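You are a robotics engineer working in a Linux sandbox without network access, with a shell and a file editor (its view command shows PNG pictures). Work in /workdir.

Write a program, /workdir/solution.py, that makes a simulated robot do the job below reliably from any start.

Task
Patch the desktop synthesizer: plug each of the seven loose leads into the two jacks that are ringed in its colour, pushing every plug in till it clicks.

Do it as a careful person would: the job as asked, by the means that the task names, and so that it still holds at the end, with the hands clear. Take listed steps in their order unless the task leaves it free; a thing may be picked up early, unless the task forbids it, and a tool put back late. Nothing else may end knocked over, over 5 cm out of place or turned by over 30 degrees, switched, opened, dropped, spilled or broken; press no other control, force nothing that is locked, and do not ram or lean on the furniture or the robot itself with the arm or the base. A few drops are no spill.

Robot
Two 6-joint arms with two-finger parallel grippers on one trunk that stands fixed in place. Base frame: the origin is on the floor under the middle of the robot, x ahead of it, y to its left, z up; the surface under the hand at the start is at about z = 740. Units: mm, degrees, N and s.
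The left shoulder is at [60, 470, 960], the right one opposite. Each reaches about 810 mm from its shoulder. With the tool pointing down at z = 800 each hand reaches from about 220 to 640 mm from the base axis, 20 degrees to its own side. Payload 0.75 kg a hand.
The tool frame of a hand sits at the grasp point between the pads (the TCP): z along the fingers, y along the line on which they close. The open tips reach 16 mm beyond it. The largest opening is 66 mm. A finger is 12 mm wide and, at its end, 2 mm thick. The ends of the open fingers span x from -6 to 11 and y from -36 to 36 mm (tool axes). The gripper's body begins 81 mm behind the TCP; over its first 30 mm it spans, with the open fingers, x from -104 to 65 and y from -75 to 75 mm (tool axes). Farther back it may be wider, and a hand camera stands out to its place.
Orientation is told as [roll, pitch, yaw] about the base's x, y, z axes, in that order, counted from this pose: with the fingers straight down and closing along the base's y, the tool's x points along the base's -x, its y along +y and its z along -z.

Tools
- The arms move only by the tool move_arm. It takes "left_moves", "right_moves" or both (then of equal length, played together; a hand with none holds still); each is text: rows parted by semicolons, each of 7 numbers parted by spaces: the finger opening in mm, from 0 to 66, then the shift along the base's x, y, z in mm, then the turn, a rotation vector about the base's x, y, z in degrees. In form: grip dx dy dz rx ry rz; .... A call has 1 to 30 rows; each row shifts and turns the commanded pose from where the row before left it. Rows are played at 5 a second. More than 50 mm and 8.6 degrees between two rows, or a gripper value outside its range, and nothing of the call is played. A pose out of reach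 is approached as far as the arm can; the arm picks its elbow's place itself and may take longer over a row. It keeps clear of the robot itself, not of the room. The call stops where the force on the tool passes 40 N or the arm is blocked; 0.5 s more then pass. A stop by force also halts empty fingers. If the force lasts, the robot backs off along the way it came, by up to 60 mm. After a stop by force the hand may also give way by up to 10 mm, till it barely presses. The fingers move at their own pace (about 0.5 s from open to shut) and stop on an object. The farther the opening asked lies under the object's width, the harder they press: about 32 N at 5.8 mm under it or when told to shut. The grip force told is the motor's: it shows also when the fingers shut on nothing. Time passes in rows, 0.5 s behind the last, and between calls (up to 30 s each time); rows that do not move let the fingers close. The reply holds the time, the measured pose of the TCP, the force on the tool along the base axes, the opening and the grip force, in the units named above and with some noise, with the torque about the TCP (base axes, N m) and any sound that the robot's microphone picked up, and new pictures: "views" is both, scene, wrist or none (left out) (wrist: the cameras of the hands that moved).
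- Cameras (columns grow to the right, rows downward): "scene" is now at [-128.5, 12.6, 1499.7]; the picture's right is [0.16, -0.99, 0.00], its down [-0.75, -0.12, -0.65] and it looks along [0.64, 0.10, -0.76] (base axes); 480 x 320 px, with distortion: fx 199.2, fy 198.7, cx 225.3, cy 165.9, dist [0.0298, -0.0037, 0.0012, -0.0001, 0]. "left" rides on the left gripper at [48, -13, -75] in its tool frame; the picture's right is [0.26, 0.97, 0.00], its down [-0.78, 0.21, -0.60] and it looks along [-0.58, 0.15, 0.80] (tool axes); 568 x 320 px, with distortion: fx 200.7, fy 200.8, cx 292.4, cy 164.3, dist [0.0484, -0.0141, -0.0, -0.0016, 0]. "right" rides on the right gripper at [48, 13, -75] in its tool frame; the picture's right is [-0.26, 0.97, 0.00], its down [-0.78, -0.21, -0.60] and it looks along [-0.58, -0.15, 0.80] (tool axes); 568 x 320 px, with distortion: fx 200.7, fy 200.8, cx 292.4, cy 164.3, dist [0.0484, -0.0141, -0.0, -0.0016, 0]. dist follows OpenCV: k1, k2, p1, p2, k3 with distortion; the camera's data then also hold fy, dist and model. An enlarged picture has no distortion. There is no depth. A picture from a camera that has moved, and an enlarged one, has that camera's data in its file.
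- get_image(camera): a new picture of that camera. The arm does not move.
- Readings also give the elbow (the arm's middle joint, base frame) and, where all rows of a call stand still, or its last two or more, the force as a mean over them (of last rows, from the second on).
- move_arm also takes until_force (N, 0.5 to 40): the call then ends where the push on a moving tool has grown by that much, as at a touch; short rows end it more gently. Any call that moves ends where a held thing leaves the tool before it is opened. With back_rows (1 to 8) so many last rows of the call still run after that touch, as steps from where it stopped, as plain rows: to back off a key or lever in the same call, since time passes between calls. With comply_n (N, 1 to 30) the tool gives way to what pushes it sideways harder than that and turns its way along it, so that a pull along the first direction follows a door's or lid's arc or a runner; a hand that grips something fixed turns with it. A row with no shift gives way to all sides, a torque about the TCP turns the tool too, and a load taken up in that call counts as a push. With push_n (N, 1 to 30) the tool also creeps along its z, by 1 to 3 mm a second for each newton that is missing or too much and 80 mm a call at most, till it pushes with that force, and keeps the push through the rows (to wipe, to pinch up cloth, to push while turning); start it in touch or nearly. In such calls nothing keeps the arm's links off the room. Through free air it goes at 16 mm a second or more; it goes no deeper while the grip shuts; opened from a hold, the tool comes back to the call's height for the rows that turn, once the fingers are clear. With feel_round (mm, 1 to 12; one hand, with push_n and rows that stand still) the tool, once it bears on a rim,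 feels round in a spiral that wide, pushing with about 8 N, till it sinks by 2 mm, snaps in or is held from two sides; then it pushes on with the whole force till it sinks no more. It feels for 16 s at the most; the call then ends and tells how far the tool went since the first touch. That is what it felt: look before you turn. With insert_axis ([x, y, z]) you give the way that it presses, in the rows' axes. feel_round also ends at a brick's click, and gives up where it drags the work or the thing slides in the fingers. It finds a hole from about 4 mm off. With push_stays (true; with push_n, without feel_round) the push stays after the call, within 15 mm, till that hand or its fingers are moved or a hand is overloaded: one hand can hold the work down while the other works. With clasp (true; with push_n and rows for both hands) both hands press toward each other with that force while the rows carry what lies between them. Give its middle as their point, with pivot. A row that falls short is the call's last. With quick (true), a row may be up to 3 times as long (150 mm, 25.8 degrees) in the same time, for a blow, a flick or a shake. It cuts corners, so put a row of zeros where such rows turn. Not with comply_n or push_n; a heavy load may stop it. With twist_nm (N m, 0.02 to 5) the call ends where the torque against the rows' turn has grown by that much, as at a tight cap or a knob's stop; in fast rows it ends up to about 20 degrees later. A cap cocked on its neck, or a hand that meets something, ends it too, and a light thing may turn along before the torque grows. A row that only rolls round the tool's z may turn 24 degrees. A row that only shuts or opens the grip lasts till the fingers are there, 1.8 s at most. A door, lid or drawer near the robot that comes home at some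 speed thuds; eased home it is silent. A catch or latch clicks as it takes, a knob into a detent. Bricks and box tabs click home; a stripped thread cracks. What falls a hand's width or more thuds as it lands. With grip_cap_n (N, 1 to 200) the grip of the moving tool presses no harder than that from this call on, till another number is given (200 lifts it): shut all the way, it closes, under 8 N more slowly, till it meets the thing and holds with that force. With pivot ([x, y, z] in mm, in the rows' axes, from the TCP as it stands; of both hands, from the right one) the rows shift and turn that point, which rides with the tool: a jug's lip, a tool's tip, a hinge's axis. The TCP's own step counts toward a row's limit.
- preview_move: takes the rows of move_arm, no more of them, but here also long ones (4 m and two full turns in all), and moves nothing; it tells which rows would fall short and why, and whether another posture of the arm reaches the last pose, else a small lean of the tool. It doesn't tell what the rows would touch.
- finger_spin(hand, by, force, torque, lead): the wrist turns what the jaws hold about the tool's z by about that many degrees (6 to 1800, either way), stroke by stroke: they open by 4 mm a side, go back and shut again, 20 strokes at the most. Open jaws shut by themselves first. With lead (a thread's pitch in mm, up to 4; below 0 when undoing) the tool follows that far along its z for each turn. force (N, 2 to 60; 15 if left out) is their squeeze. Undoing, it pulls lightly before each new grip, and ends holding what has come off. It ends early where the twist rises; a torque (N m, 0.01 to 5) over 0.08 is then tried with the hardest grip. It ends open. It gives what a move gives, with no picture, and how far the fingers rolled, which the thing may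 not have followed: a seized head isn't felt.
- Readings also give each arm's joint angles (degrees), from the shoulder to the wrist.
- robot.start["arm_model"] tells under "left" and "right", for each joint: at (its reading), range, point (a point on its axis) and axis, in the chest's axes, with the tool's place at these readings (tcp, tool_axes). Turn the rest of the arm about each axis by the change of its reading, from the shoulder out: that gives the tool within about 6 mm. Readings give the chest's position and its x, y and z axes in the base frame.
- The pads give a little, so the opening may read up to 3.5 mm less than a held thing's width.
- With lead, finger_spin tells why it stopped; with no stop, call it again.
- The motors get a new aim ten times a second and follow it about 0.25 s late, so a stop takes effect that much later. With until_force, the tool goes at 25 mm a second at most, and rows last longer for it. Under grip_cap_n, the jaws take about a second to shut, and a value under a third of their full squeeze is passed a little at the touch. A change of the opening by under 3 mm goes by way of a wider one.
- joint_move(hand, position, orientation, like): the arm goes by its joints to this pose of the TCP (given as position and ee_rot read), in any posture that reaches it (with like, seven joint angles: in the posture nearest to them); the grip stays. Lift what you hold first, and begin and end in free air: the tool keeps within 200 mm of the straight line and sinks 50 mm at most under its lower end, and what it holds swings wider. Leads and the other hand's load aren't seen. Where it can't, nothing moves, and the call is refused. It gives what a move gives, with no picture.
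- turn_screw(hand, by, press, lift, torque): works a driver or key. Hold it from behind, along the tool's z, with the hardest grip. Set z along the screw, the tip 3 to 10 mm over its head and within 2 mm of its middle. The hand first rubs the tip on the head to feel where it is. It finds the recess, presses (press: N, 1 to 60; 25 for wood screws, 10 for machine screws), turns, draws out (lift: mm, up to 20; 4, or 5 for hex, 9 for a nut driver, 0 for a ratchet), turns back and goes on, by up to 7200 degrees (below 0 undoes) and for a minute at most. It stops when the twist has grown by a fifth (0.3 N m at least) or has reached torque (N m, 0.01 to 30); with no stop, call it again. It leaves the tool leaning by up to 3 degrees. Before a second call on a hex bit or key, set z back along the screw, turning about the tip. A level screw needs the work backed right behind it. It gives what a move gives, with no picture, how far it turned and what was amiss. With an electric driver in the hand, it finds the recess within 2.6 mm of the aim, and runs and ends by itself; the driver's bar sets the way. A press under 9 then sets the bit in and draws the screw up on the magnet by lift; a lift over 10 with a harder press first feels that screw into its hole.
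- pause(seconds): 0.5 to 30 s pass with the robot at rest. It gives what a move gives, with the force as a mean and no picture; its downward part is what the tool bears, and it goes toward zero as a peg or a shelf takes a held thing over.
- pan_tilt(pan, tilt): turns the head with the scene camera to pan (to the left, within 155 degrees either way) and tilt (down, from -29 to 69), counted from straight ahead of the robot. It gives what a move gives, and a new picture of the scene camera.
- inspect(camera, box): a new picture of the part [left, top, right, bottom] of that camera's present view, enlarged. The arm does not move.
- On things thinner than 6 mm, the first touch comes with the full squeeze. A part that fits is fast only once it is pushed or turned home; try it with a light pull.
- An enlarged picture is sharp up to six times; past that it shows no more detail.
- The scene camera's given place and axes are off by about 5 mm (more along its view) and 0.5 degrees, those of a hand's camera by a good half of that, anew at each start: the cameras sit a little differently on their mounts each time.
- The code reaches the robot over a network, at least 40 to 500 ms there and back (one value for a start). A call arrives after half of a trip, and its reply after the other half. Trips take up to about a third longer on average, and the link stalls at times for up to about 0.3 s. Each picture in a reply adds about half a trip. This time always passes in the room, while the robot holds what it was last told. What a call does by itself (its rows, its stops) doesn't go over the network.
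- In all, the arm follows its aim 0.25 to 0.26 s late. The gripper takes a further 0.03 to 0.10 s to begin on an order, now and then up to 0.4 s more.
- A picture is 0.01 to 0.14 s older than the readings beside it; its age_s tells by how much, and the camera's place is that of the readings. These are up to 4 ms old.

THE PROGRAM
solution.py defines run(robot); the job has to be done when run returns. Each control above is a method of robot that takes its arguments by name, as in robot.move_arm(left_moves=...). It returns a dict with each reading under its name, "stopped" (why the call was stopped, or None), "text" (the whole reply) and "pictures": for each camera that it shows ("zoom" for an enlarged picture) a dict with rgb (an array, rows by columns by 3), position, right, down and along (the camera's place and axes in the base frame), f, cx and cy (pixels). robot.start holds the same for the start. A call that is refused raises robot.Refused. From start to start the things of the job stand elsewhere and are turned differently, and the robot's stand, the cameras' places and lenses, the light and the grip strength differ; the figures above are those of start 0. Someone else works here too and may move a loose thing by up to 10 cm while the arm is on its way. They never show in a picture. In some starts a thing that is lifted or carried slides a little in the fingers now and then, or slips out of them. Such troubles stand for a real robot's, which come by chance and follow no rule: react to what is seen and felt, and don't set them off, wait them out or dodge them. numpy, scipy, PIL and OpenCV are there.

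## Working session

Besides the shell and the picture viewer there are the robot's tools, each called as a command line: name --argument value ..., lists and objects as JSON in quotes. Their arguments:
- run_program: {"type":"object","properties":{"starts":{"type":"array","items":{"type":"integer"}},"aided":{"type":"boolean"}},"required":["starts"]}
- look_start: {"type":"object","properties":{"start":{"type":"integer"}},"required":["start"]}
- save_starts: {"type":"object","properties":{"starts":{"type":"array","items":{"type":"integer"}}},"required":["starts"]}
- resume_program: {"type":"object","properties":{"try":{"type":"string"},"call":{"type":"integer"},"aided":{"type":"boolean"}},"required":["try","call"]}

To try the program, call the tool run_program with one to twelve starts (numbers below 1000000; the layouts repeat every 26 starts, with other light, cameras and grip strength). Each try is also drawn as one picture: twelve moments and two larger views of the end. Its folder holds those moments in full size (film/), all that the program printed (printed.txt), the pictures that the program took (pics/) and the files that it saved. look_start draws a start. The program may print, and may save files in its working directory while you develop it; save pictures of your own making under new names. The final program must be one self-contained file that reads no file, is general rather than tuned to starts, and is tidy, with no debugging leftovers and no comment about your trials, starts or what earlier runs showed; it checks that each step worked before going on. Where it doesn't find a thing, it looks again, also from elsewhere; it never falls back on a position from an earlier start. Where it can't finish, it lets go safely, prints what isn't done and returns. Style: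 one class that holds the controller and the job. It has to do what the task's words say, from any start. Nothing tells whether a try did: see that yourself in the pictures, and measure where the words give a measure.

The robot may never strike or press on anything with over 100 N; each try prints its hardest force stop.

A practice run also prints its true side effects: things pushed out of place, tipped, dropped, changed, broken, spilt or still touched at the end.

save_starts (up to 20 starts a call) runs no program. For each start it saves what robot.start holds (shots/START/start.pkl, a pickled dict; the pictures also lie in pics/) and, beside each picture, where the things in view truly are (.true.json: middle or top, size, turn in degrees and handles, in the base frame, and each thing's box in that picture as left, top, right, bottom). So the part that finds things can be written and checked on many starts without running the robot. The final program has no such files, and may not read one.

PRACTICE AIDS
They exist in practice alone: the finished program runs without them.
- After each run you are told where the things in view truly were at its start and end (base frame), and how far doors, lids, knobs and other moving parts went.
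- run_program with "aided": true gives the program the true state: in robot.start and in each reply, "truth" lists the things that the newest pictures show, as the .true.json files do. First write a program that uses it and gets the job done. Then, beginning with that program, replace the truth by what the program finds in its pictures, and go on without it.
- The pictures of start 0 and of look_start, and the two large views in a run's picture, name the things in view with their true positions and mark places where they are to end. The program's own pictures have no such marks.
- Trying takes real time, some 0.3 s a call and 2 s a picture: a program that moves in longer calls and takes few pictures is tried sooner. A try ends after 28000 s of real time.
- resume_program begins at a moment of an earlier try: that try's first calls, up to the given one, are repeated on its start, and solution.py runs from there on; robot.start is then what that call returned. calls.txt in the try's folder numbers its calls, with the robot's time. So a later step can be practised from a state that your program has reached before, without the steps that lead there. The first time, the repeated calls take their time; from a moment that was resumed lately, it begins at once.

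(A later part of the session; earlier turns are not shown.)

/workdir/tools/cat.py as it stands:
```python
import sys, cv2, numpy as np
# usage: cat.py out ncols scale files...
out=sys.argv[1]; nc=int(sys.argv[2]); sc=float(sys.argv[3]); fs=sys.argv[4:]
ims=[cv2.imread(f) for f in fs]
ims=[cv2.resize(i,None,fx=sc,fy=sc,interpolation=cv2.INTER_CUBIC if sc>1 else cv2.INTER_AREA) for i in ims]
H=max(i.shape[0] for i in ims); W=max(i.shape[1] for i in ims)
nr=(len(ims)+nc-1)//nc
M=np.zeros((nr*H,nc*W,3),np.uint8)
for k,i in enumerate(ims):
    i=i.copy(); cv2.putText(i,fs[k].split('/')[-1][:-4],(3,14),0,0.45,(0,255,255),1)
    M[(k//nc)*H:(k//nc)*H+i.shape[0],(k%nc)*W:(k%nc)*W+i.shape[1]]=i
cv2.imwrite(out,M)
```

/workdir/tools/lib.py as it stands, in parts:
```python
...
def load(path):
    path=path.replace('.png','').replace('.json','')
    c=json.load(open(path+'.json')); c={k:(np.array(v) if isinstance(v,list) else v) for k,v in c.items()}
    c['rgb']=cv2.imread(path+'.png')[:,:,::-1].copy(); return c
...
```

```bash
cd /workdir; for s in 152 161 154; do echo "=== $s"; grep -E "SEAT|PINCH| out |swept|held \[|MISS|JAM|heard|lead:|STOP|PLAN|  tip " runs/043_start$s/out.txt | cut -c1-120 | head -75; done
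```

```text
=== 152
  20  PLAN 3.52 left (287,36)@90 [ 15. 180.   0.   0.] jack 14 via (283,203)@90 [ 15. 180.   0.   0.] HANG | pick 0.1 tr
  56    held [0.5 0.  1.3] pitch 12.01 count 67 needed 36 angle 37.91 slip 0.37 
  58    tip [-8.4 66.4 45.2] slant 5.84
  62    tip [ 0.3 10.3  8.2] slant 0.4
  62    held [-0.   0.   0.2] pitch -1.08 count 50 needed 65 angle 38.98 slip 0.21 
  66    PINCH blue 14
  68    out [-2.2  2.4  2.9] [7.0, -6.2, -4.6]
  73    swept [-2.3 10.8  1. ] [ 0.9 10.   0.3] [8.8, -8.6, -2.7]
  76    tip [-1.4  9.2  4.4] slant 0.46
  76    held [-8.4  5.  14.7] pitch -6.29 count 33 needed 58 angle 44.23 slip 2.22 
  82    PINCH blue 14
blue lead: the hand is held back
  85    heard pop move_arm
  97  PLAN 5.35 right (304,41)@-70 [  0. 180.  12.  12.] jack 14 via (314,-241)@-84 [  0. 180.   0.   0.] HANG | pick 1.
 123    held [-0.4  0.   0.4] pitch 7.12 count 67 needed 36 angle 42.86 slip 0.72 
 125    tip [-20.1 -60.6  45.1] slant 4.76
 129    tip [-2.9 -8.9  8.3] slant 0.18
 129    held [ 4.  -0.  -6.6] pitch 6.29 count 49 needed 62 angle 36.58 slip 1.11 
 135    heard snap move_arm
 139    SEATED blue 14 sweeps 0 misses 0
 144  PLAN 3.43 right (293,38)@-180 [  0. 180. -12.   0.] jack 3 via (266,-70)@141 [  0. 180.   0.   0.]  | pick 0.4 tra
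 163    held [-0.5 -0.1 -0.8] pitch 5.88 count 59 needed 36 angle 44.12 slip 1.13 
 165    tip [-52.3 -37.2  40.9] slant 2.83
 169    tip [-5.4 -5.5  8.1] slant 0.14
 169    held [ 0.1  0.  -0.3] pitch -3.53 count 48 needed 58 angle 47.64 slip 0.24 
 173    PINCH blue 3
 175    out [-1.4 -1.6  0.9] [3.2, 5.2, -5.6]
 180    swept [-8.9 -6.4  1. ] [-11.5  -4.   -0.5] [2.6, 10.9, -4.4]
 183    tip [-6.4 -4.   3. ] slant 0.16
 183    held [-0.2 -0.1 -0.2] pitch 3.35 count 44 needed 56 angle 40.76 slip 0.63 
 189    tip [ 1.4  0.6 -0.2] slant 1.14
 189    MISS slide -0.29 at [ 1.1  0.6 -0. ] next [-1.  -0.4  0. ]
 193    tip [-6.6 -4.1  4.2] slant 0.11
 193    held [ 0.   0.  -0.8] pitch 1.67 count 45 needed 57 angle 42.44 slip 0.51 
 198    heard snap move_arm
 202    SEATED blue 3 sweeps 1 misses 1
 208  PLAN 2.9 left (447,416)@10 [ 40. 180.   0.   0.] jack 12 via (290,284)@89 [ 40. 180.   0.   0.] HANG | pick 0.0 tr
 217    STOP stopped in row 2 (left hand): the force on the tool passed its limit at 40 N (the readings
 234    held [ 1.2 -0.1  1.9] pitch 2.2 count 61 needed 36 angle 47.81 slip 1.53 
 236    tip [-14.2  63.9  43.5] slant 6.4
 240    tip [-1.4 12.   8.2] slant 0.4
 240    held [-0.6  0.3  1.3] pitch 0.68 count 43 needed 55 angle 47.12 slip 0.22 
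 244    PINCH orange 12
 246    out [-2.   2.5  5.7] [4.6, -4.8, -6.9]
 251    swept [-3.  10.6  1. ] [ 1.4 11.  -0.3] [6.8, -3.7, -2.7]
 254    tip [-2.7  9.9  3.8] slant 0.48
 254    held [ 0. -0. -0.] pitch 3.26 count 44 needed 54 angle 44.55 slip 0.31 
 259    heard snap move_arm
 263    SEATED orange 12 sweeps 1 misses 0
 268  PLAN 3.91 left (288,13)@-80 [  0. 180.   0. -12.] jack 15 via (296,-67)@-84 [  0. 180.   0.   0.]  | pick 0.5 trav
 288    held [ 0.8  0.1 -1.1] pitch 1.7 count 61 needed 36 angle 48.31 slip 0.71 
 290    tip [-60.4  24.5  38.5] slant 3.49
 294    tip [-7.6  3.4  8.2] slant 0.11
 294    held [-0.   0.1  0.4] pitch -2.59 count 52 needed 65 angle 50.89 slip 0.27 
 298    PINCH orange 15
 300    out [-1.5  1.2  2.6] [4.8, -9.2, -5.1]
 305    swept [-10.7   2.7   1. ] [-10.9   2.3   0.4] [-2.9, 9.7, 1.6]
 308    tip [-7.   3.5  3.6] slant 0.31
 308    held [-0.2  0.1 -0. ] pitch 3.09 count 48 needed 60 angle 45.21 slip 0.44 
 314    heard snap move_arm
 318    SEATED orange 15 sweeps 1 misses 0
=== 161
  26  PLAN 2.52 right (267,6)@100 [ 15. 180.  12.   0.] jack 14 via (288,43)@94 [ 15. 180.   0.   0.] HANG | pick 0.4 tr
  50    STOP stopped in row 2 (right hand): the force on the tool passed its limit at 40 N (the reading
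  52    held [-1.3  1.4 -5.9] pitch 5.47 count 49 needed 36 angle 44.52 slip 3.07 
  54    tip [-63.  -19.8  44.4] slant 1.39
  58    tip [-6.7 -4.4  8.1] slant 1.06
  58    held [-0.7 -0.4  1.8] pitch -3.75 count 39 needed 48 angle 48.28 slip 0.22 
  62    PINCH blue 14
  64    out [-0.3 -3.9  3.9] [4.2, 5.2, -6.0]
  69    swept [-10.2  -4.1   1. ] [-10.3  -3.2  -0.4] [4.1, 8.6, -5.1]
  72    tip [-6.1 -4.5  5.2] slant 0.5
  72    held [-0.9 -0.3  1.4] pitch 0.41 count 38 needed 50 angle 44.11 slip 0.52 
  78    tip [ 1.   2.6 -1.6] slant 1.57
  78    MISS slide -3.0 at [-1.4  2.1 -0.1] next [ 0.4 -1.4  0. ]
  82    tip [-6.3 -5.9  5.7] slant 0.82
  82    held [ 0.7  0.1 -1.4] pitch 0.64 count 37 needed 50 angle 43.88 slip 0.36 
  87    heard snap move_arm
  91    SEATED blue 14 sweeps 1 misses 1
  99  PLAN 2.32 right (332,-222)@-90 [  0. 180.   0.   0.] jack 3 via (292,-157)@-93 [  0. 180.   0.   0.]  | pick 0.2 t
 118    held [ 0.9  0.1 -1.5] pitch 1.54 count 64 needed 36 angle 48.46 slip 0.5 
 120    tip [-62.8 -32.   42. ] slant 1.55
 124    tip [-7.  -5.5  8.1] slant 0.61
 124    held [-0.1 -0.   1. ] pitch -0.18 count 44 needed 55 angle 48.64 slip 0.28 
 128    PINCH blue 3
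 130    out [-1.  -1.3  3.7] [4.1, 6.9, -5.7]
 135    swept [-9.3 -5.8  1. ] [-8.9 -7.   0.3] [3.9, 9.0, -4.6]
 138    tip [-6.  -7.1  3.3] slant 0.34
 138    held [-0.1 -0.   0.6] pitch 2.78 count 43 needed 55 angle 45.67 slip 0.11 
 143    heard snap move_arm
 147    SEATED blue 3 sweeps 1 misses 0
 156  PLAN 0.72 left (431,293)@10 [ 40. 180.   0.   0.] jack 12 | pick 0.2 trail 0.3 seat [0.2 0.4]
 166    held [ 2.   0.2 -0.4] pitch 1.47 count 60 needed 36 angle 48.53 slip 1.9 
 168    tip [-19.   72.7  40.4] slant 5.53
 172    tip [-4.7  8.3  5.9] slant 0.18
 172    held [ 0.1 -0.1  0.1] pitch -2.2 count 50 needed 63 angle 50.73 slip 0.34 
 176    PINCH orange 12
 178    out [-1.1  2.6  4.1] [1.3, -0.9, -4.5]
 183    swept [-2.3 10.8  1. ] [ 0.4 11.8 -0.2] [8.6, -4.4, -4.6]
 186    tip [-1.6  7.3  5.3] slant 0.13
 186    held [-0.9  0.1  1.3] pitch 1.8 count 38 needed 38 angle 46.73 slip 0.64 
 192    tip [ 1.7 -1.4 -0. ] slant 1.84
 192    MISS slide -0.04 at [ 1.6 -1.5 -0. ] next [-1.1  0.4  0. ]
 196    tip [-2.5  6.5  6.5] slant 0.22
 196    held [ 0.6 -0.3 -2.2] pitch 2.81 count 43 needed 38 angle 45.72 slip 0.14 
 201    heard snap move_arm
 205    SEATED orange 12 sweeps 1 misses 1
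 251  PLAN 8.8 left None [ 40. 180.   0.   0.] jack None via (284,-31)@-93 [ 40. 180.   0.   0.] HANG | None
 254    tip [-10.8  40.   51.9] slant 5.52
 256    tip [-8.5  9.9 15.7] slant 0.23
 261    heard pop move_arm
 283  PLAN 1.77 left (274,-24)@-100 [ 40. 180.   0.   0.] jack 12 | pick 1.1 trail 0.4 seat [0.2 0.4]
 293    held [-1.7 -0.2 -1.7] pitch 0.14 count 61 needed 36 angle 49.86 slip 2.04 
 295    tip [-18.1  68.3  41.8] slant 5.32
 299    tip [-5.5  5.9  6.3] slant 0.06
 299    held [-0.3  0.2  0.9] pitch -1.66 count 42 needed 54 angle 51.52 slip 0.22 
 304    heard snap move_arm
 308    SEATED orange 12 sweeps 0 misses 0
 316  PLAN 6.03 left (331,200)@140 [ 15. 180.   0.   0.] jack 15 via (309,142)@87 [ 15. 180.   0.   0.]  | pick 3.7 trav
 335    held [-0.6 -0.1  1.1] pitch 12.52 count 68 needed 36 angle 37.38 slip 1.23 
 337    tip [-72.   -1.8  59.7] slant 4.74
 341    tip [-4.7  4.5  9.3] slant 0.54
 341    held [-0.3  0.2  0.9] pitch -0.22 count 52 needed 67 angle 37.6 slip 0.08 
 345    PINCH orange 15
 347    out [-1.3  2.   0.5] [6.9, -13.8, -3.4]
 352    swept [-10.7   2.5   1. ] [-12.6  -0.4  -0.5] [-6.4, 13.5, 1.4]
 355    tip [-7.1  1.3  5.3] slant 0.4
 355    held [-0.3  0.2  0.4] pitch -0.66 count 53 needed 67 angle 38.04 slip 0.16 
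 360    heard snap move_arm
 364    SEATED orange 15 sweeps 1 misses 0
=== 154
  26  PLAN 2.43 left (316,53)@79 [ 25. 180.   0.   0.] jack 14 via (321,-117)@-94 [ 25. 180.   0.   0.] HANG | pick 0.1 
  51    held [-1.1 -0.3  1.5] pitch 13.91 count 64 needed 36 angle 35.95 slip 1.73 
  53    tip [-68.9  18.5  39.7] slant 4.85
  57    tip [-8.9  3.7  8.1] slant 0.49
  57    held [-0.8  0.5  1.4] pitch -2.88 count 47 needed 37 angle 38.84 slip 0.23 
  61    PINCH blue 14
  63    out [-0.8  1.   4.2] [0.2, 0.5, -6.2]
  68    swept [-10.4   3.5   1. ] [-11.3   2.7   0.3] [-4.4, 6.8, 2.8]
  71    tip [-7.5  3.5  4.8] slant 0.45
  71    held [5.3 0.1 1.4] pitch 5.91 count 32 needed 38 angle 30.08 slip 4.67 
  76    heard snap move_arm
  80    SEATED blue 14 sweeps 1 misses 0
  88  PLAN 1.7 left (352,176)@110 [ 40. 180.   0. -24.] jack 3 | pick 0.8 trail 0.0 seat [0.9 1.1]
  98    held [ 4.4 -0.3  0.5] pitch 11.56 count 73 needed 36 angle 38.38 slip 3.5 
 100    tip [-69.5   6.4  40.5] slant 4.32
 104    tip [-9.7  2.3  8. ] slant 0.49
 104    held [0.1 0.1 0.2] pitch -2.16 count 54 needed 67 angle 40.53 slip 0.36 
 108    PINCH blue 3
 110    out [-2.   1.   3.8] [4.2, -5.2, -5.3]
 115    swept [-10.9   1.7   1. ] [-11.    2.4   0. ] [-2.9, 6.0, 2.7]
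 118    tip [-8.6  1.6  4.3] slant 0.35
 118    held [0.7 2.6 6.9] pitch 6.35 count 33 needed 36 angle 31.99 slip 3.9 
 124    tip [-0.5 -0.6 -0.4] slant 0.76
 124    MISS slide -0.59 at [-1.  -0.5  0. ] next [1.  0.8 0. ]
 128    tip [-7.9  1.5  3.9] slant 0.3
 128    held [ 7.2  0.7 -1.7] pitch 0.15 count 32 needed 36 angle 38.25 slip 5.78 
 134    tip [ 0.3 -0.1 -0.4] slant 1.55
 134    MISS slide -0.68 at [-0.2 -0.1  0. ] next [1.6 1.5 0. ]
 138    tip [-8.3  1.5  3.5] slant 0.38
 138    held [1.2 2.5 5.1] pitch 9.4 count 33 needed 36 angle 28.92 slip 3.43 
 144    tip [ 1.3  0.1 -0.2] slant 0.43
 144    MISS slide -0.33 at [1.1 0.  0. ] next [0.1 3.3 0. ]
 148    tip [-8.3 -1.3  3.9] slant 0.41
 148    held [ 9.   0.1 -2.7] pitch 17.7 count 25 needed 36 angle 20.57 slip 4.35 
 154    tip [-2.4  2.7 -0.2] slant 0.37
 154    MISS slide -0.37 at [-2.5  2.9  0. ] next [ 0.6 -1.7  0. ]
 158    tip [-8.5  0.8  3.7] slant 0.63
 158    held [ 6.3  0.6 -2.6] pitch -0.19 count 28 needed 36 angle 38.59 slip 4.71 
 164    tip [-0.2 -2.9 -0. ] slant 0.63
 164    MISS slide -0.02 at [-0.4 -2.9  0. ] next [0.6 2.9 0. ]
 168    tip [-8.   0.5  5.2] slant 0.39
 168    held [3. 2. 3.] pitch 4.64 count 26 needed 36 angle 33.73 slip 4.32 
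 174    tip [-1.2  1.8 -0.8] slant 0.41
 174    MISS slide -1.22 at [-2.   1.8  0. ] next [2.1 0.9 0. ]
blue lead: the plug has not clicked in
 196  PLAN 5.61 left None [ 40. 180.   0.   0.] jack None via (321,-117)@-94 [ 40. 180.   0.   0.] HANG | None
 199    tip [-34.9   6.2  54.2] slant 3.43
 201    tip [-14.9   4.1  17.6] slant 0.32
 206    heard pop move_arm
 227  PLAN 0.54 left (334,150)@70 [ 40. 180.   0.   0.] jack 14 | pick 0.0 trail 0.3 seat [0.2 0.3]
 237    held [ 1.  -0.4 -0.8] pitch 1.11 count 68 needed 36 angle 48.92 slip 0.89 
 239    tip [-67.5  15.5  39.8] slant 4.4
 243    tip [-8.2  3.2  8.2] slant 0.38
 243    held [0.1 0.2 0.3] pitch -3.26 count 51 needed 62 angle 52.16 slip 0.43 
 248    heard snap move_arm
 252    SEATED blue 14 sweeps 0 misses 0
 260  PLAN 2.41 left (342,-69)@-130 [  0. 180.  12.   0.] jack 3 via (330,-21)@-100 [  0. 180.   0.   0.]  | pick 0.5 tr
 278    held [-1.5 -0.2  1.1] pitch 9.67 count 61 needed 36 angle 40.3 slip 1.94 
 280    tip [-40.4  51.7  40.7] slant 1.74
 284    tip [-3.2  6.7  8.8] slant 0.31
 284    held [-0.2  0.2  0.3] pitch -3.44 count 48 needed 59 angle 43.73 slip 0.35 
 289    heard snap move_arm
 293    SEATED blue 3 sweeps 0 misses 0
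 303  PLAN 1.93 left (355,435)@-30 [  0. 180.   0. -12.] jack 12 via (332,4)@-93 [  0. 180.   0.   0.] HANG | pick 0.5 t
orange lead: the fingers do not hold the plug
 323  PLAN 2.57 left (361,440)@-30 [ 40. 180.   0. -12.] jack 12 via (332,4)@-93 [ 40. 180.   0.   0.] HANG | pick 1.1 t
 349    held [ 0.8 -0.2 -0.3] pitch -0.25 count 61 needed 36 angle 50.25 slip 0.77 
 351    tip [-42.6  56.1  42.1] slant 0.97
 355    tip [-5.5  6.9  8.6] slant 0.31
 355    held [ 0.3  0.1 -1.5] pitch -3.91 count 45 needed 36 angle 54.17 slip 0.47 
 359    PINCH orange 12
 361    out [0.7 1.4 6.2] [3.3, -1.2, -5.0]
 366    swept [-4.9  9.9  1. ] [-3.3 12.4 -0.4] [8.3, -2.4, -4.1]
 369    tip [-6.   7.2  3.5] slant 0.29
 369    held [ 0.   0.  -1.2] pitch -1.25 count 45 needed 36 angle 51.5 slip 0.28 
```

```bash
cd /workdir && awk '$1>=76 && $1<=87' runs/043_start152/out.txt | cut -c1-260; echo; grep -E "SEAT|PINCH| out |swept|held \[|MISS|JAM|heard|lead:|STOP|PLAN|TEXT" runs/043_start153/out.txt | cut -c1-150 | head -90
```

```text
  76    panel left [-0.8  0.1 -0.3] [ 2.2 -4.6 -5.9] count 237
  76    tip [-1.4  9.2  4.4] slant 0.46
  76    held [-8.4  5.  14.7] pitch -6.29 count 33 needed 58 angle 44.23 slip 2.22 
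  77     miss [ 0.  1. -0.] [-45.7  36.8  90.3 -43.5  26.9  75. ] [-6.5, 7.2, 2.7]
  78     miss [-0.6 -0.6  0.6] [-46.2  37.3  89.4 -42.5  26.8  73.7] [-6.5, 7.5, 2.3]
  79     miss [-0.4 -1.2 -0.2] [-46.4  38.2  88.1 -41.6  27.3  72.5] [-6.7, 7.6, 1.4]
  80    push 7 0 [-0.9 -1.4 -6.8] [5.0, -4.9, 6.2]
  81    push 11 0 [-0.8 -1.3 -8.9] [-0.8, 1.2, 13.6]
  82    push 11 0 [ -0.9  -1.1 -11. ] [1.2, 0.5, 15.9]
  82    PINCH blue 14
  84     miss [ -3.6   4.2 -19.2] [-46.3  38.7  88.9 -40.4  27.5  71.6] [13.8, -15.5, -16.9]
  84 TEXT time: 115.0 | left_position: [410.4, 17.0, 810.8] | left_ee_rot: [5.6, -34.6, -87.5] | left_ft_force: [13.8, -15.5, -16.9] | left_wrist_torque: [-0.18, -0.33, 0.05] | left_finger_gap: 10.4 | left_grip_force: 32.9 | left_joint angles: [46.3, 38.6, 0.0
  85    heard pop move_arm
  85     miss [ 4.9  0.1 23. ] [-52.1  22.5  36.3  -1.   74.6  44.2] [-8.5, 11.9, -11.5]
  86     miss [ 4.3 -1.5 24.5] [-69.2  31.3  38.4  -0.3  66.8  33.5] [-4.6, 15.3, -8.1]
  87    MATE [-20. -66.   0.] 0.63

  26  PLAN 2.4 right (300,2)@80 [ 15. 180.   0.   0.] jack 14 via (291,42)@95 [ 15. 180.   0.   0.] HANG | pick 0.2 travel 0.0 lay 0.0 turn 0.1 bare 0
  51    held [-1.1 -0.7  2. ] pitch 5.2 count 60 needed 36 angle 44.81 slip 0.87 
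  57    held [-0.3 -0.1  0.6] pitch 0.23 count 45 needed 59 angle 44.56 slip 0.24 
  61    PINCH blue 14
  63    out [ 0.3 -0.7  4.1] [1.3, 0.3, -4.5]
  68    swept [ -2.8 -10.6   1. ] [-4.9 -9.8  0.2] [-6.9, -4.2, 2.1]
  71    held [0.1 0.  0.7] pitch 5.78 count 42 needed 36 angle 39.0 slip 0.39 
  76    heard snap move_arm
  80    SEATED blue 14 sweeps 1 misses 0
  88  PLAN 3.56 right (339,-210)@-120 [  0. 180.   0.   0.] jack 3 via (312,-182)@-85 [  0. 180.   0.   0.]  | pick 1.5 travel 0.0 lay 0.0 turn 0.0 ba
 108    held [-2.5 -0.  -0.1] pitch 4.64 count 59 needed 36 angle 45.38 slip 2.72 
 114    held [-0.5 -0.2  1.2] pitch -1.25 count 46 needed 57 angle 46.62 slip 0.12 
 118    PINCH blue 3
 120    out [0.2 1.2 5.8] [1.6, 2.0, -6.5]
 125    swept [-9.9 -4.7  1. ] [-12.1  -4.1   1. ] [2.2, 8.2, -4.4]
 128    held [-0.6 -0.2  1.5] pitch 1.18 count 42 needed 53 angle 44.18 slip 0.36 
 133    heard snap move_arm
 137    SEATED blue 3 sweeps 1 misses 0
 146  PLAN 3.47 left (364,417)@-20 [ 25. 180. -12.   0.] jack 12 via (290,-108)@-92 [ 25. 180.   0.   0.] HANG | pick 1.2 travel 0.2 lay 0.0 turn 0.1 
 154    STOP stopped in row 5 (left hand): the force on the tool passed its limit at 44 N (the readings
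 172    held [-1.8  0.1  0.3] pitch 4.9 count 57 needed 36 angle 45.09 slip 2.0 
 178    held [ 0.2 -0.1 -0.3] pitch -5.13 count 47 needed 59 angle 50.24 slip 0.32 
 182    PINCH orange 12
 184    out [0.7 1.8 5.3] [-0.8, -1.1, -5.2]
 189    swept [-2.  10.8  1. ] [ 1.7 12.8  1.1] [7.1, -6.1, -3.8]
 192    held [-0.1 -0.  -0.3] pitch -2.29 count 41 needed 52 angle 47.39 slip 0.13 
 197    heard snap move_arm
 201    SEATED orange 12 sweeps 1 misses 0
 209  PLAN 3.26 left (375,179)@114 [  0. 180.   0. -12.] jack 15 via (284,117)@95 [  0. 180.   0.   0.]  | pick 0.3 travel 0.0 lay 0.4 turn 0.4 bare 0
 229    held [-0.3  0.   2.9] pitch 15.66 count 63 needed 36 angle 34.14 slip 0.81 
 235    held [-0.1  0.1  0.4] pitch -0.84 count 54 needed 68 angle 34.98 slip 0.16 
 239    PINCH orange 15
 241    out [-1.7  1.2 -4.5] [7.3, -14.6, -7.3]
 246    swept [-10.8   1.9   1. ] [-8.4  5.7 -0.4] [-5.1, 14.7, 2.9]
 249    held [8.  1.9 0.4] pitch 9.09 count 32 needed 48 angle 25.08 slip 6.78 
 255    MISS slide -3.0 at [-9.6 -2.2 -0.9] next [0.3 1.7 0. ]
 259    held [1.9 2.4 4.5] pitch 4.85 count 26 needed 36 angle 29.44 slip 4.27 
 264    PINCH orange 15
 266    out [-3.1  2.  -1.4] [1.1, -4.3, -4.1]
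 272    swept [-12.8   2.2   1. ] [-13.6   1.1   1.4] [-5.8, 15.9, 1.8]
 275    held [6.  0.5 0.2] pitch 18.13 count 24 needed 36 angle 15.79 slip 3.4 
 280    PINCH orange 15
 282    out [-1.1  1.   1.3] [0.0, -0.7, -4.3]
 288    swept [-14.8   2.5   1. ] [-15.    2.7  -1.2] [-6.1, 14.7, 1.7]
 291    held [0.1 0.9 5.8] pitch 9.89 count 22 needed 36 angle 24.21 slip 1.79 
 303    STOP stopped in row 3 (left hand): the force on the tool passed its limit at 40 N (the readings
orange lead: stopped in row 3 (left hand): the force on the tool passed its limit at 40 N (the readings are from after the stop); the commanded pose i
 331  PLAN 5.74 left None [ 40. 180.   0.   0.] jack None via (290,-108)@-92 [ 40. 180.   0.   0.] HANG | None
 341    heard pop move_arm
 365  PLAN 1.26 right (304,-106)@-100 [ 35. 180.   0.  12.] jack 15 | pick 1.0 trail 0.0 seat [0.2 0.3]
 375    held [-1.8 -2.7  6.8] pitch -3.73 count 53 needed 36 angle 58.74 slip 1.89 
 377    held [ 1.  -0.1 -0.6] pitch 1.08 count 62 needed 36 angle 53.92 slip 0.87 
 383    held [0.2 0.1 0.3] pitch -2.96 count 51 needed 64 angle 56.89 slip 0.45 
 388    heard snap move_arm
 392    SEATED orange 15 sweeps 0 misses 0
 400  PLAN 3.92 right (286,-8)@-160 [  0. 180.   0.   0.] jack None via (295,-159)@-92 [  0. 180.   0.   0.]  | pick 0.1 travel 0.2 lay 0.0 turn 0.0 b
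 422  PLAN 0.62 left (294,-152)@-90 [ 40. 180.   0.   0.] jack 12 | pick 0.4 trail 0.0 seat [0.3 0.4]
orange lead: the fingers do not hold the plug
 440  PLAN 4.14 left (280,-153)@-80 [ 40. 180.   0. -12.] jack 12 | pick 3.9 trail 0.0 seat [0.3 0.4]
orange lead: the fingers do not hold the plug
 479  PLAN 6.5 right None [ 40. 180.   0.   0.] jack None via (280,16)@95 [ 40. 180.   0.   0.] HANG | None
 488    heard pop move_arm
 490 TEXT time: 651.1 | left_position: [359.1, 470.0, 1034.0] | left_ee_rot: [0.0, -8.9, 0.0] | left_ft_force: [1.9, 0.5, -0.1] | left_wrist_torque: [
orange lead: the hand is held back
 508  PLAN 1.98 right (287,-166)@-160 [ 15. 180.   0.   0.] jack 15 via (287,-186)@-91 [ 15. 180.   0.   0.]  | pick 0.7 travel 0.1 lay 0.0 turn 0.0 b
 528    held [ 2.3  0.2 -0.3] pitch -3.04 count 58 needed 36 angle 53.04 slip 2.3 
 534    held [-1.8 -0.6  5.1] pitch -6.49 count 44 needed 51 angle 59.54 slip 0.56 
 539    heard snap move_arm
 543    SEATED orange 15 sweeps 0 misses 0
 551  PLAN 5.4 right (300,-81)@-180 [  0. 180.   0.   0.] jack None via (299,-160)@-91 [  0. 180.   0.   0.]  | pick 1.8 travel 0.3 lay 0.0 turn 0.0 b
 574  PLAN 3.44 left (300,-140)@-110 [ 35. 180.   0.  24.] jack 12 | pick 3.1 trail 0.0 seat [0.3 0.4]
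 584    held [ 2.6 -0.3 -2.3] pitch 2.33 count 62 needed 36 angle 52.69 slip 2.11 
 590    held [-0.7  0.5  2.4] pitch -1.14 count 37 needed 45 angle 53.82 slip 0.23 
 594    PINCH orange 12
 596    out [-1.6  5.4 -8. ] [4.4, -7.3, -14.9]
 601    swept [-2.3 10.8  1. ] [ 1.3 12.8 -0.1] [6.9, -5.5, -4.3]
 604    held [16.5 -2.   0.6] pitch 10.17 count 25 needed 36 angle 42.44 slip 15.63 
 610    MISS slide -3.0 at [-1.4  5.3 -0.7] next [-0.1 -0.   0. ]
 614    held [ 2.9 -6.8 -9.1] pitch -6.65 count 33 needed 36 angle 59.38 slip 4.83 
 620    MISS slide -3.0 at [ 0.2  4.  -0.7] next [-0.6 -0.1  0. ]
 624    held [12.5 -1.1  6.4] pitch 4.07 count 26 needed 36 angle 48.82 slip 13.46 
 630    PINCH orange 12
 632    out [-1.4 -0.9  3.8] [1.3, -0.4, -4.9]
 638    swept [-2.7 12.7  1. ] [-4.9 13.7 -2. ] [7.3, -6.6, -5.5]
 641    held [-4.1  1.9 -0.6] pitch -3.76 count 19 needed 36 angle 56.65 slip 4.11 
 646    PINCH orange 12
 648    out [-0.8 -0.2  3.6] [0.1, 1.8, -5.2]
 654    swept [-3.2 14.7  1. ] [-4.3 15.7 -2.7] [6.6, -5.3, -6.0]
 657    held [-1.5  1.3  0.9] pitch -2.11 count 23 needed 36 angle 54.8 slip 1.54 
 669    STOP stopped in row 3 (left hand): the force on the tool passed its limit at 49 N (the readings
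```

```bash
cd /workdir && ls runs/043_start161/s*.jpg; grep -E "PLAN|seen|MATE|LAID|EDGE" runs/043_start161/out.txt | cut -c1-220 | tail -22; python3 tools/cat.py tmp/a.png 2 0.9 $(ls runs/043_start161/s*.jpg | tail -6)
```

```text
runs/043_start161/s0025.jpg
runs/043_start161/s0099.jpg
runs/043_start161/s0155.jpg
runs/043_start161/s0213.jpg
runs/043_start161/s0229.jpg
runs/043_start161/s0236.jpg
runs/043_start161/s0243.jpg
runs/043_start161/s0250.jpg
runs/043_start161/s0282.jpg
runs/043_start161/s0316.jpg
runs/043_start161/s0372.jpg
  26  PLAN 2.52 right (267,6)@100 [ 15. 180.  12.   0.] jack 14 via (288,43)@94 [ 15. 180.   0.   0.] HANG | pick 0.4 travel 0.0 lay 0.0 turn 0.1 bare 0.4 move 0.9 pass 1.8 seat 0.2
  38    MATE [ 0. 20.  0.] 0.67
  40    LAID [ 308.8 -230.1  745.6] -86.05
  44    EDGE 232.0 0 196
  99   seen blue [(1.0, array([ 332., -222.,  745.]), -90), (0.31, array([372., -83., 745.]), 40)]
  99  PLAN 2.32 right (332,-222)@-90 [  0. 180.   0.   0.] jack 3 via (292,-157)@-93 [  0. 180.   0.   0.]  | pick 0.2 travel 0.0 lay 0.0 turn 0.0 bare 0.1 move 0.5 pass 2.6 seat 1.0
 156   seen orange [(1.0, array([431., 293., 745.]), 10), (0.95, array([435., 248., 745.]), 10), (0.56, array([ 488., -176.,  745.]), 0), (0.34, array([ 383., -170.,  745.]), 180)]
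 156  PLAN 0.72 left (431,293)@10 [ 40. 180.   0.   0.] jack 12 | pick 0.2 trail 0.3 seat [0.2 0.4]
 213   seen orange [(0.4, array([ 475., -175.,  745.]), 0), (0.33, array([420., 194., 745.]), 40), (0.32, array([ 383., -171.,  745.]), 180)]
 223   seen orange [(0.4, array([ 490., -176.,  745.]), 0), (0.35, array([ 381., -170.,  745.]), 180)]
 230   seen orange [(0.33, array([389., 199., 745.]), 46)]
 237   seen orange []
 244   seen orange []
 251   seen orange []
 251  PLAN 8.8 left None [ 40. 180.   0.   0.] jack None via (284,-31)@-93 [ 40. 180.   0.   0.] HANG | None
 267    MATE [25.  6.  0.] 0.67
 269    LAID [297.8 243.2 745.1] 87.02
 273    EDGE 232.0 0 660
 283   seen orange [(1.0, array([294., 241., 745.]), 70), (0.95, array([274., -24., 745.]), -100), (0.5, array([ 487., -176.,  745.]), 0), (0.31, array([ 382., -170.,  745.]), 179)]
 283  PLAN 1.77 left (274,-24)@-100 [ 40. 180.   0.   0.] jack 12 | pick 1.1 trail 0.4 seat [0.2 0.4]
 316   seen orange [(0.94, array([331., 200., 745.]), 140), (0.39, array([ 475., -176.,  745.]), 0)]
 316  PLAN 6.03 left (331,200)@140 [ 15. 180.   0.   0.] jack 15 via (309,142)@87 [ 15. 180.   0.   0.]  | pick 3.7 travel 0.0 lay 0.0 turn 0.0 bare 0.0 move 0.5 pass 1.8 seat 1.2
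```

View /workdir/tmp/a.png

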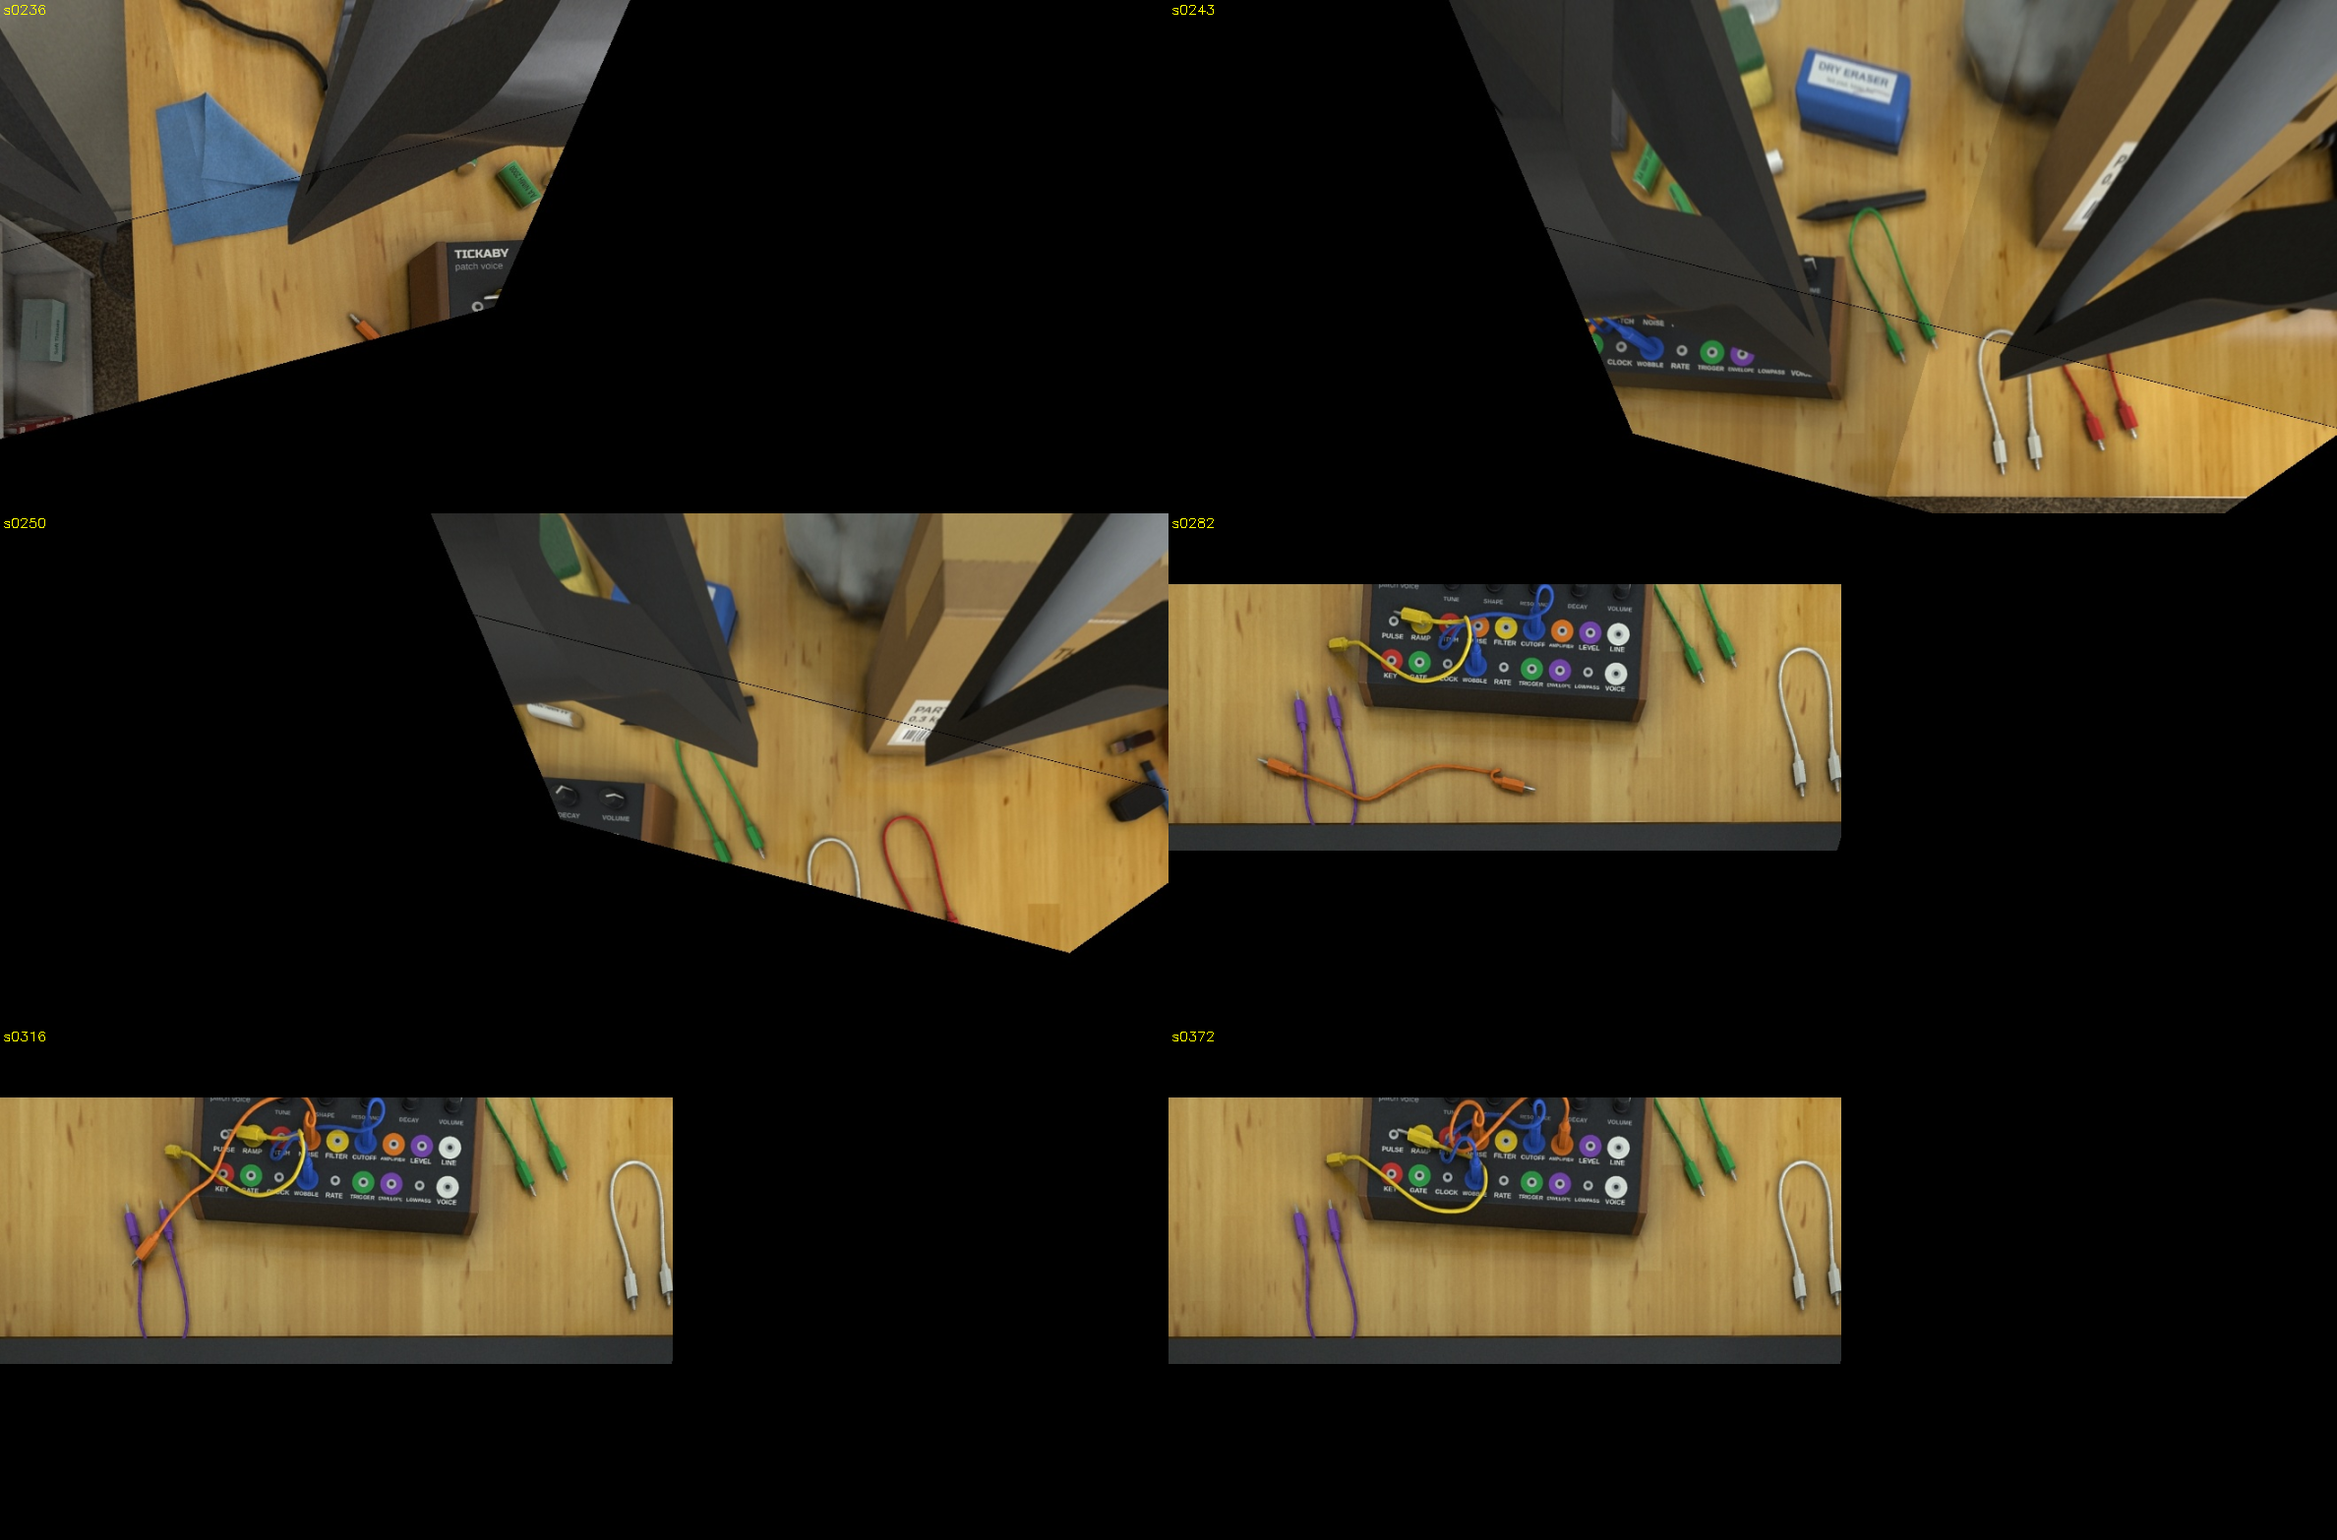

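```bash
cd /workdir && grep -E "PLAN|==" runs/041_start161/out.txt | cut -c1-150 | head -16; ls runs/041_start161/s*.jpg | head -8; python3 tools/cat.py tmp/a.png 2 0.8 runs/043_start161/s0155.jpg runs/043_start161/s0213.jpg $(ls runs/041_start161/s*.jpg | sed -n 3,6p)
```

```text
  19 == blue t=4.8 real=23 seated=[]
  26  PLAN 2.52 right (267,6)@100 [ 15. 180.  12.   0.] jack 14 via (288,43)@94 [ 15. 180.   0.   0.] HANG | pick 0.4 travel 0.0 lay 0.0 turn 0.1 bare
  68 == blue t=80.4 real=183 seated=[14]
  74  PLAN 3.12 right (324,-236)@-120 [ 15. 180.   0.   0.] jack 3 via (292,-157)@-93 [ 15. 180.   0.   0.]  | pick 0.9 travel 0.0 lay 0.0 turn 0.0 ba
 120 == orange t=138.8 real=280 seated=[3, 14]
 127  PLAN 0.68 left (432,293)@10 [ 40. 180.   0.   0.] jack 12 | pick 0.1 trail 0.3 seat [0.2 0.4]
 155 == orange t=180.4 real=373 seated=[3, 12, 14]
 161  PLAN 5.63 left (427,214)@50 [ 40. 180.   0. -24.] jack 15 | pick 4.5 trail 0.0 seat [1.2 1.5]
 188 == purple t=219.8 real=454 seated=[3, 12, 14, 15]
 205  PLAN 4.71 left (355,216)@10 [ 25. 180.   0.  24.] jack 6 via (292,-157)@-93 [ 25. 180.   0.   0.] HANG | pick 0.9 travel 1.3 lay 0.0 turn 0.1 ba
 248 == purple t=292.6 real=589 seated=[3, 6, 12, 14, 15]
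 254  PLAN 2.87 right (329,124)@83 [ 35. 180. -12. -24.] jack 16 | pick 2.5 trail 0.0 seat [0.1 0.3]
 282 == yellow t=335.5 real=662 seated=[3, 6, 12, 14, 15, 16]
 289  PLAN 1.05 left (458,209)@42 [ 40. 180.   0. -24.] jack 10 | pick 0.9 trail 0.0 seat [0.2 0.3]
 318 == yellow t=379.7 real=750 seated=[3, 6, 10, 12, 14, 15, 16]
 324  PLAN 2.64 left (408,240)@79 [ 15. 180.   0.   0.] jack 13 via (388,239)@57 [ 15. 180.   0.   0.]  | pick 0.1 travel 0.0 lay 0.0 turn 0.0 bare 0.
runs/041_start161/s0025.jpg
runs/041_start161/s0074.jpg
runs/041_start161/s0126.jpg
runs/041_start161/s0161.jpg
runs/041_start161/s0194.jpg
runs/041_start161/s0254.jpg
runs/041_start161/s0288.jpg
runs/041_start161/s0324.jpg
```

View /workdir/tmp/a.png

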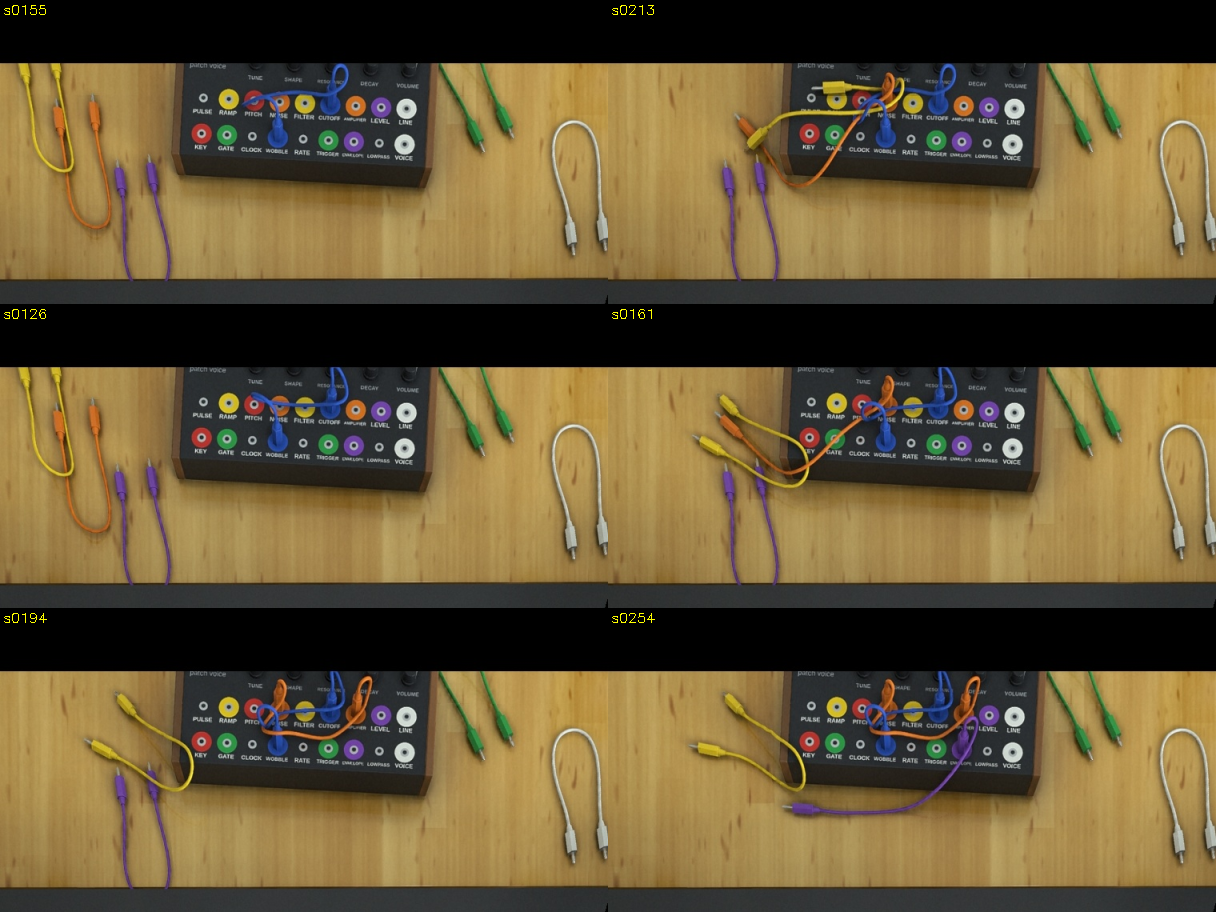

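```bash
cd /workdir && ls runs | awk -F_start '{print $1, $2%26, $2}' | sort -k2,2n -k1,1r | awk '!($2 in s){s[$2]=1; printf "%s_start%s ", $1,$3}'; echo; ls shots | tr '\n' ' '; ls tmp/*.pkl tools
```

```text
042_start156 041_start157 041_start158 041_start159 041_start160 043_start161 041_start162 041_start163 036_start86 033_start9 036_start88 029_start37 036_start90 037_start143 026_start14 037_start145 037_start146 037_start147 038_start148 038_start149 038_start150 040_start151 043_start152 043_start153 043_start154 041_start155 
0 1 10 11 12 13 14 15 16 17 18 19 2 20 21 22 23 24 25 3 39 4 5 6 65 7 8 9 91 tmp/off.pkl
tmp/sag.pkl
tmp/seats_041_start152.pkl
tmp/seats_041_start158.pkl
tmp/slip2.pkl

tools:
brief.sh
cat.py
ed.py
exp.sh
lib.py
mont.py
mosaic.py
surveys.py
t2.py
t3.py
t_az.py
t_bare.py
t_col.py
t_creep.py
t_det.py
t_dim.py
t_edge.py
t_f3.py
t_fing.py
t_fing2.py
t_fit.py
t_gauge.py
t_gauge2.py
t_ground.py
t_hang.py
t_hang2.py
t_held.py
t_high.py
t_high2.py
t_holes.py
t_laid.py
t_land.py
t_lay.py
t_lee.py
t_map.py
t_off.py
t_order.py
t_pairs.py
t_panel.py
t_pin.py
t_pin2.py
t_plan.py
t_push.py
t_reg.py
t_sag.py
t_seat.py
t_seat2.py
t_seat3.py
t_seat4.py
t_seen.py
t_seize.py
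t_slip.py
t_slip2.py
t_stiff.py
t_tall.py
t_tips.py
t_yel.py
zs.py
```

```bash
cd /workdir && cat tools/surveys.py; cat tools/t_order.py; python3 - <<'EOF'
import json,glob
for s in range(26):
    f=glob.glob(f'/workdir/shots/{s}/pics/*scene*.true.json')
    if not f: print(s,'none'); continue
    T=json.load(open(f[0])); T=T if isinstance(T,list) else T.get('things',T)
    print(s,' '.join(f"{t['name'].split()[0]}:{(t.get('centre') or t.get('middle'))[2]:.0f}" for t in T if 'bay lead' in t['name']))
EOF
```

```text
import glob,pickle
def surveys():
    out={}
    for f in sorted(glob.glob('/workdir/runs/015_start*/survey.pkl')+glob.glob('/workdir/runs/03[01]_start*/survey.pkl')):
        s=int(f.split('start')[1].split('/')[0])
        out.setdefault(s%26,(s,f))
    return dict(sorted(out.items()))
def job(Patcher,s,f):
    S=pickle.load(open(f,'rb'))
    class Rb: start=S.get('start') or pickle.load(open(f'/workdir/shots/{s}/start.pkl','rb'))
    J=Patcher(Rb); J.scene=S['scene']; J.survey=lambda *a:S['tiles']
    return J,S
import sys,time
exec(open('/workdir/solution.py').read()); exec(open('/workdir/tools/surveys.py').read())
def say(*a): pass
orders=[('blue','orange','yellow','purple','white','red','green'),('blue','purple','white','yellow','red','orange','green'),('blue','purple','yellow','orange','white','red','green')]
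for L,(s,f) in surveys().items():
    J,S=job(Patcher,s,f); J.read_panel(); line=f'{L:2d} {J.panel[1][:2]}'
    for order in orders:
        J.seated=set(); cs=[]
        for n in order:
            for j in sorted(J.jacks_of(n),reverse=True):
                cs.append((min(J.jack_costs(h,holding(40.,180.),j).min() for h in HANDS),max(J.jack_costs(h,holding(40.,180.),j).min() for h in HANDS),j)); J.seated.add(j)
        cs=np.array(cs); line+=f' | sum {cs[:,0].sum():.1f} max {cs[:,0].max():.1f}@{cs[cs[:,0].argmax(),2]:.0f} worsehand {np.minimum(cs[:,1],5).sum():.1f}'
    print(line)
0 yellow:727 green:743 blue:744 purple:743 orange:749
1 red:744 yellow:750 green:750 blue:744 purple:743 orange:750
2 red:744 yellow:747 green:750 blue:744 purple:743 orange:744
3 red:743 yellow:750 green:750 blue:744 purple:743 orange:745
4 red:744 yellow:750 green:750 blue:744 purple:736 orange:747
5 red:744 yellow:751 green:750 blue:744 purple:743 orange:748
6 red:744 yellow:750 green:750 blue:744 purple:743 orange:751
7 red:744 yellow:749 green:750 blue:744 purple:743 orange:751
8 red:744 yellow:750 green:750 blue:744 purple:725 orange:749
9 yellow:750 green:743 blue:744 purple:711 orange:751 white:743
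10 red:744 yellow:743 green:750 blue:744 purple:743 orange:751
11 red:743 yellow:750 green:743 blue:744 orange:748
12 red:744 yellow:743 green:750 blue:744 purple:743 orange:750
13 yellow:750 green:750 blue:744 purple:743 orange:751
14 red:744 yellow:750 green:750 blue:744 purple:728 orange:748
15 red:744 yellow:744 green:750 blue:744 purple:743 orange:751
16 red:744 yellow:750 green:750 blue:744 purple:730 orange:751
17 red:744 yellow:750 green:745 blue:744 purple:743 orange:751 white:744
18 red:744 yellow:750 green:751 blue:744 purple:743 orange:751
19 red:744 yellow:743 green:750 blue:744 purple:743 orange:751
20 red:744 yellow:750 green:750 blue:744 purple:734 orange:748
21 red:744 yellow:749 green:750 blue:744 purple:743 orange:744
22 red:744 yellow:749 green:743 blue:744 purple:743 orange:750
23 red:744 yellow:748 green:750 blue:744 purple:743 orange:751
24 red:744 yellow:750 green:750 blue:744 purple:743 orange:749
25 red:744 yellow:750 green:750 blue:744 purple:742 orange:750
```

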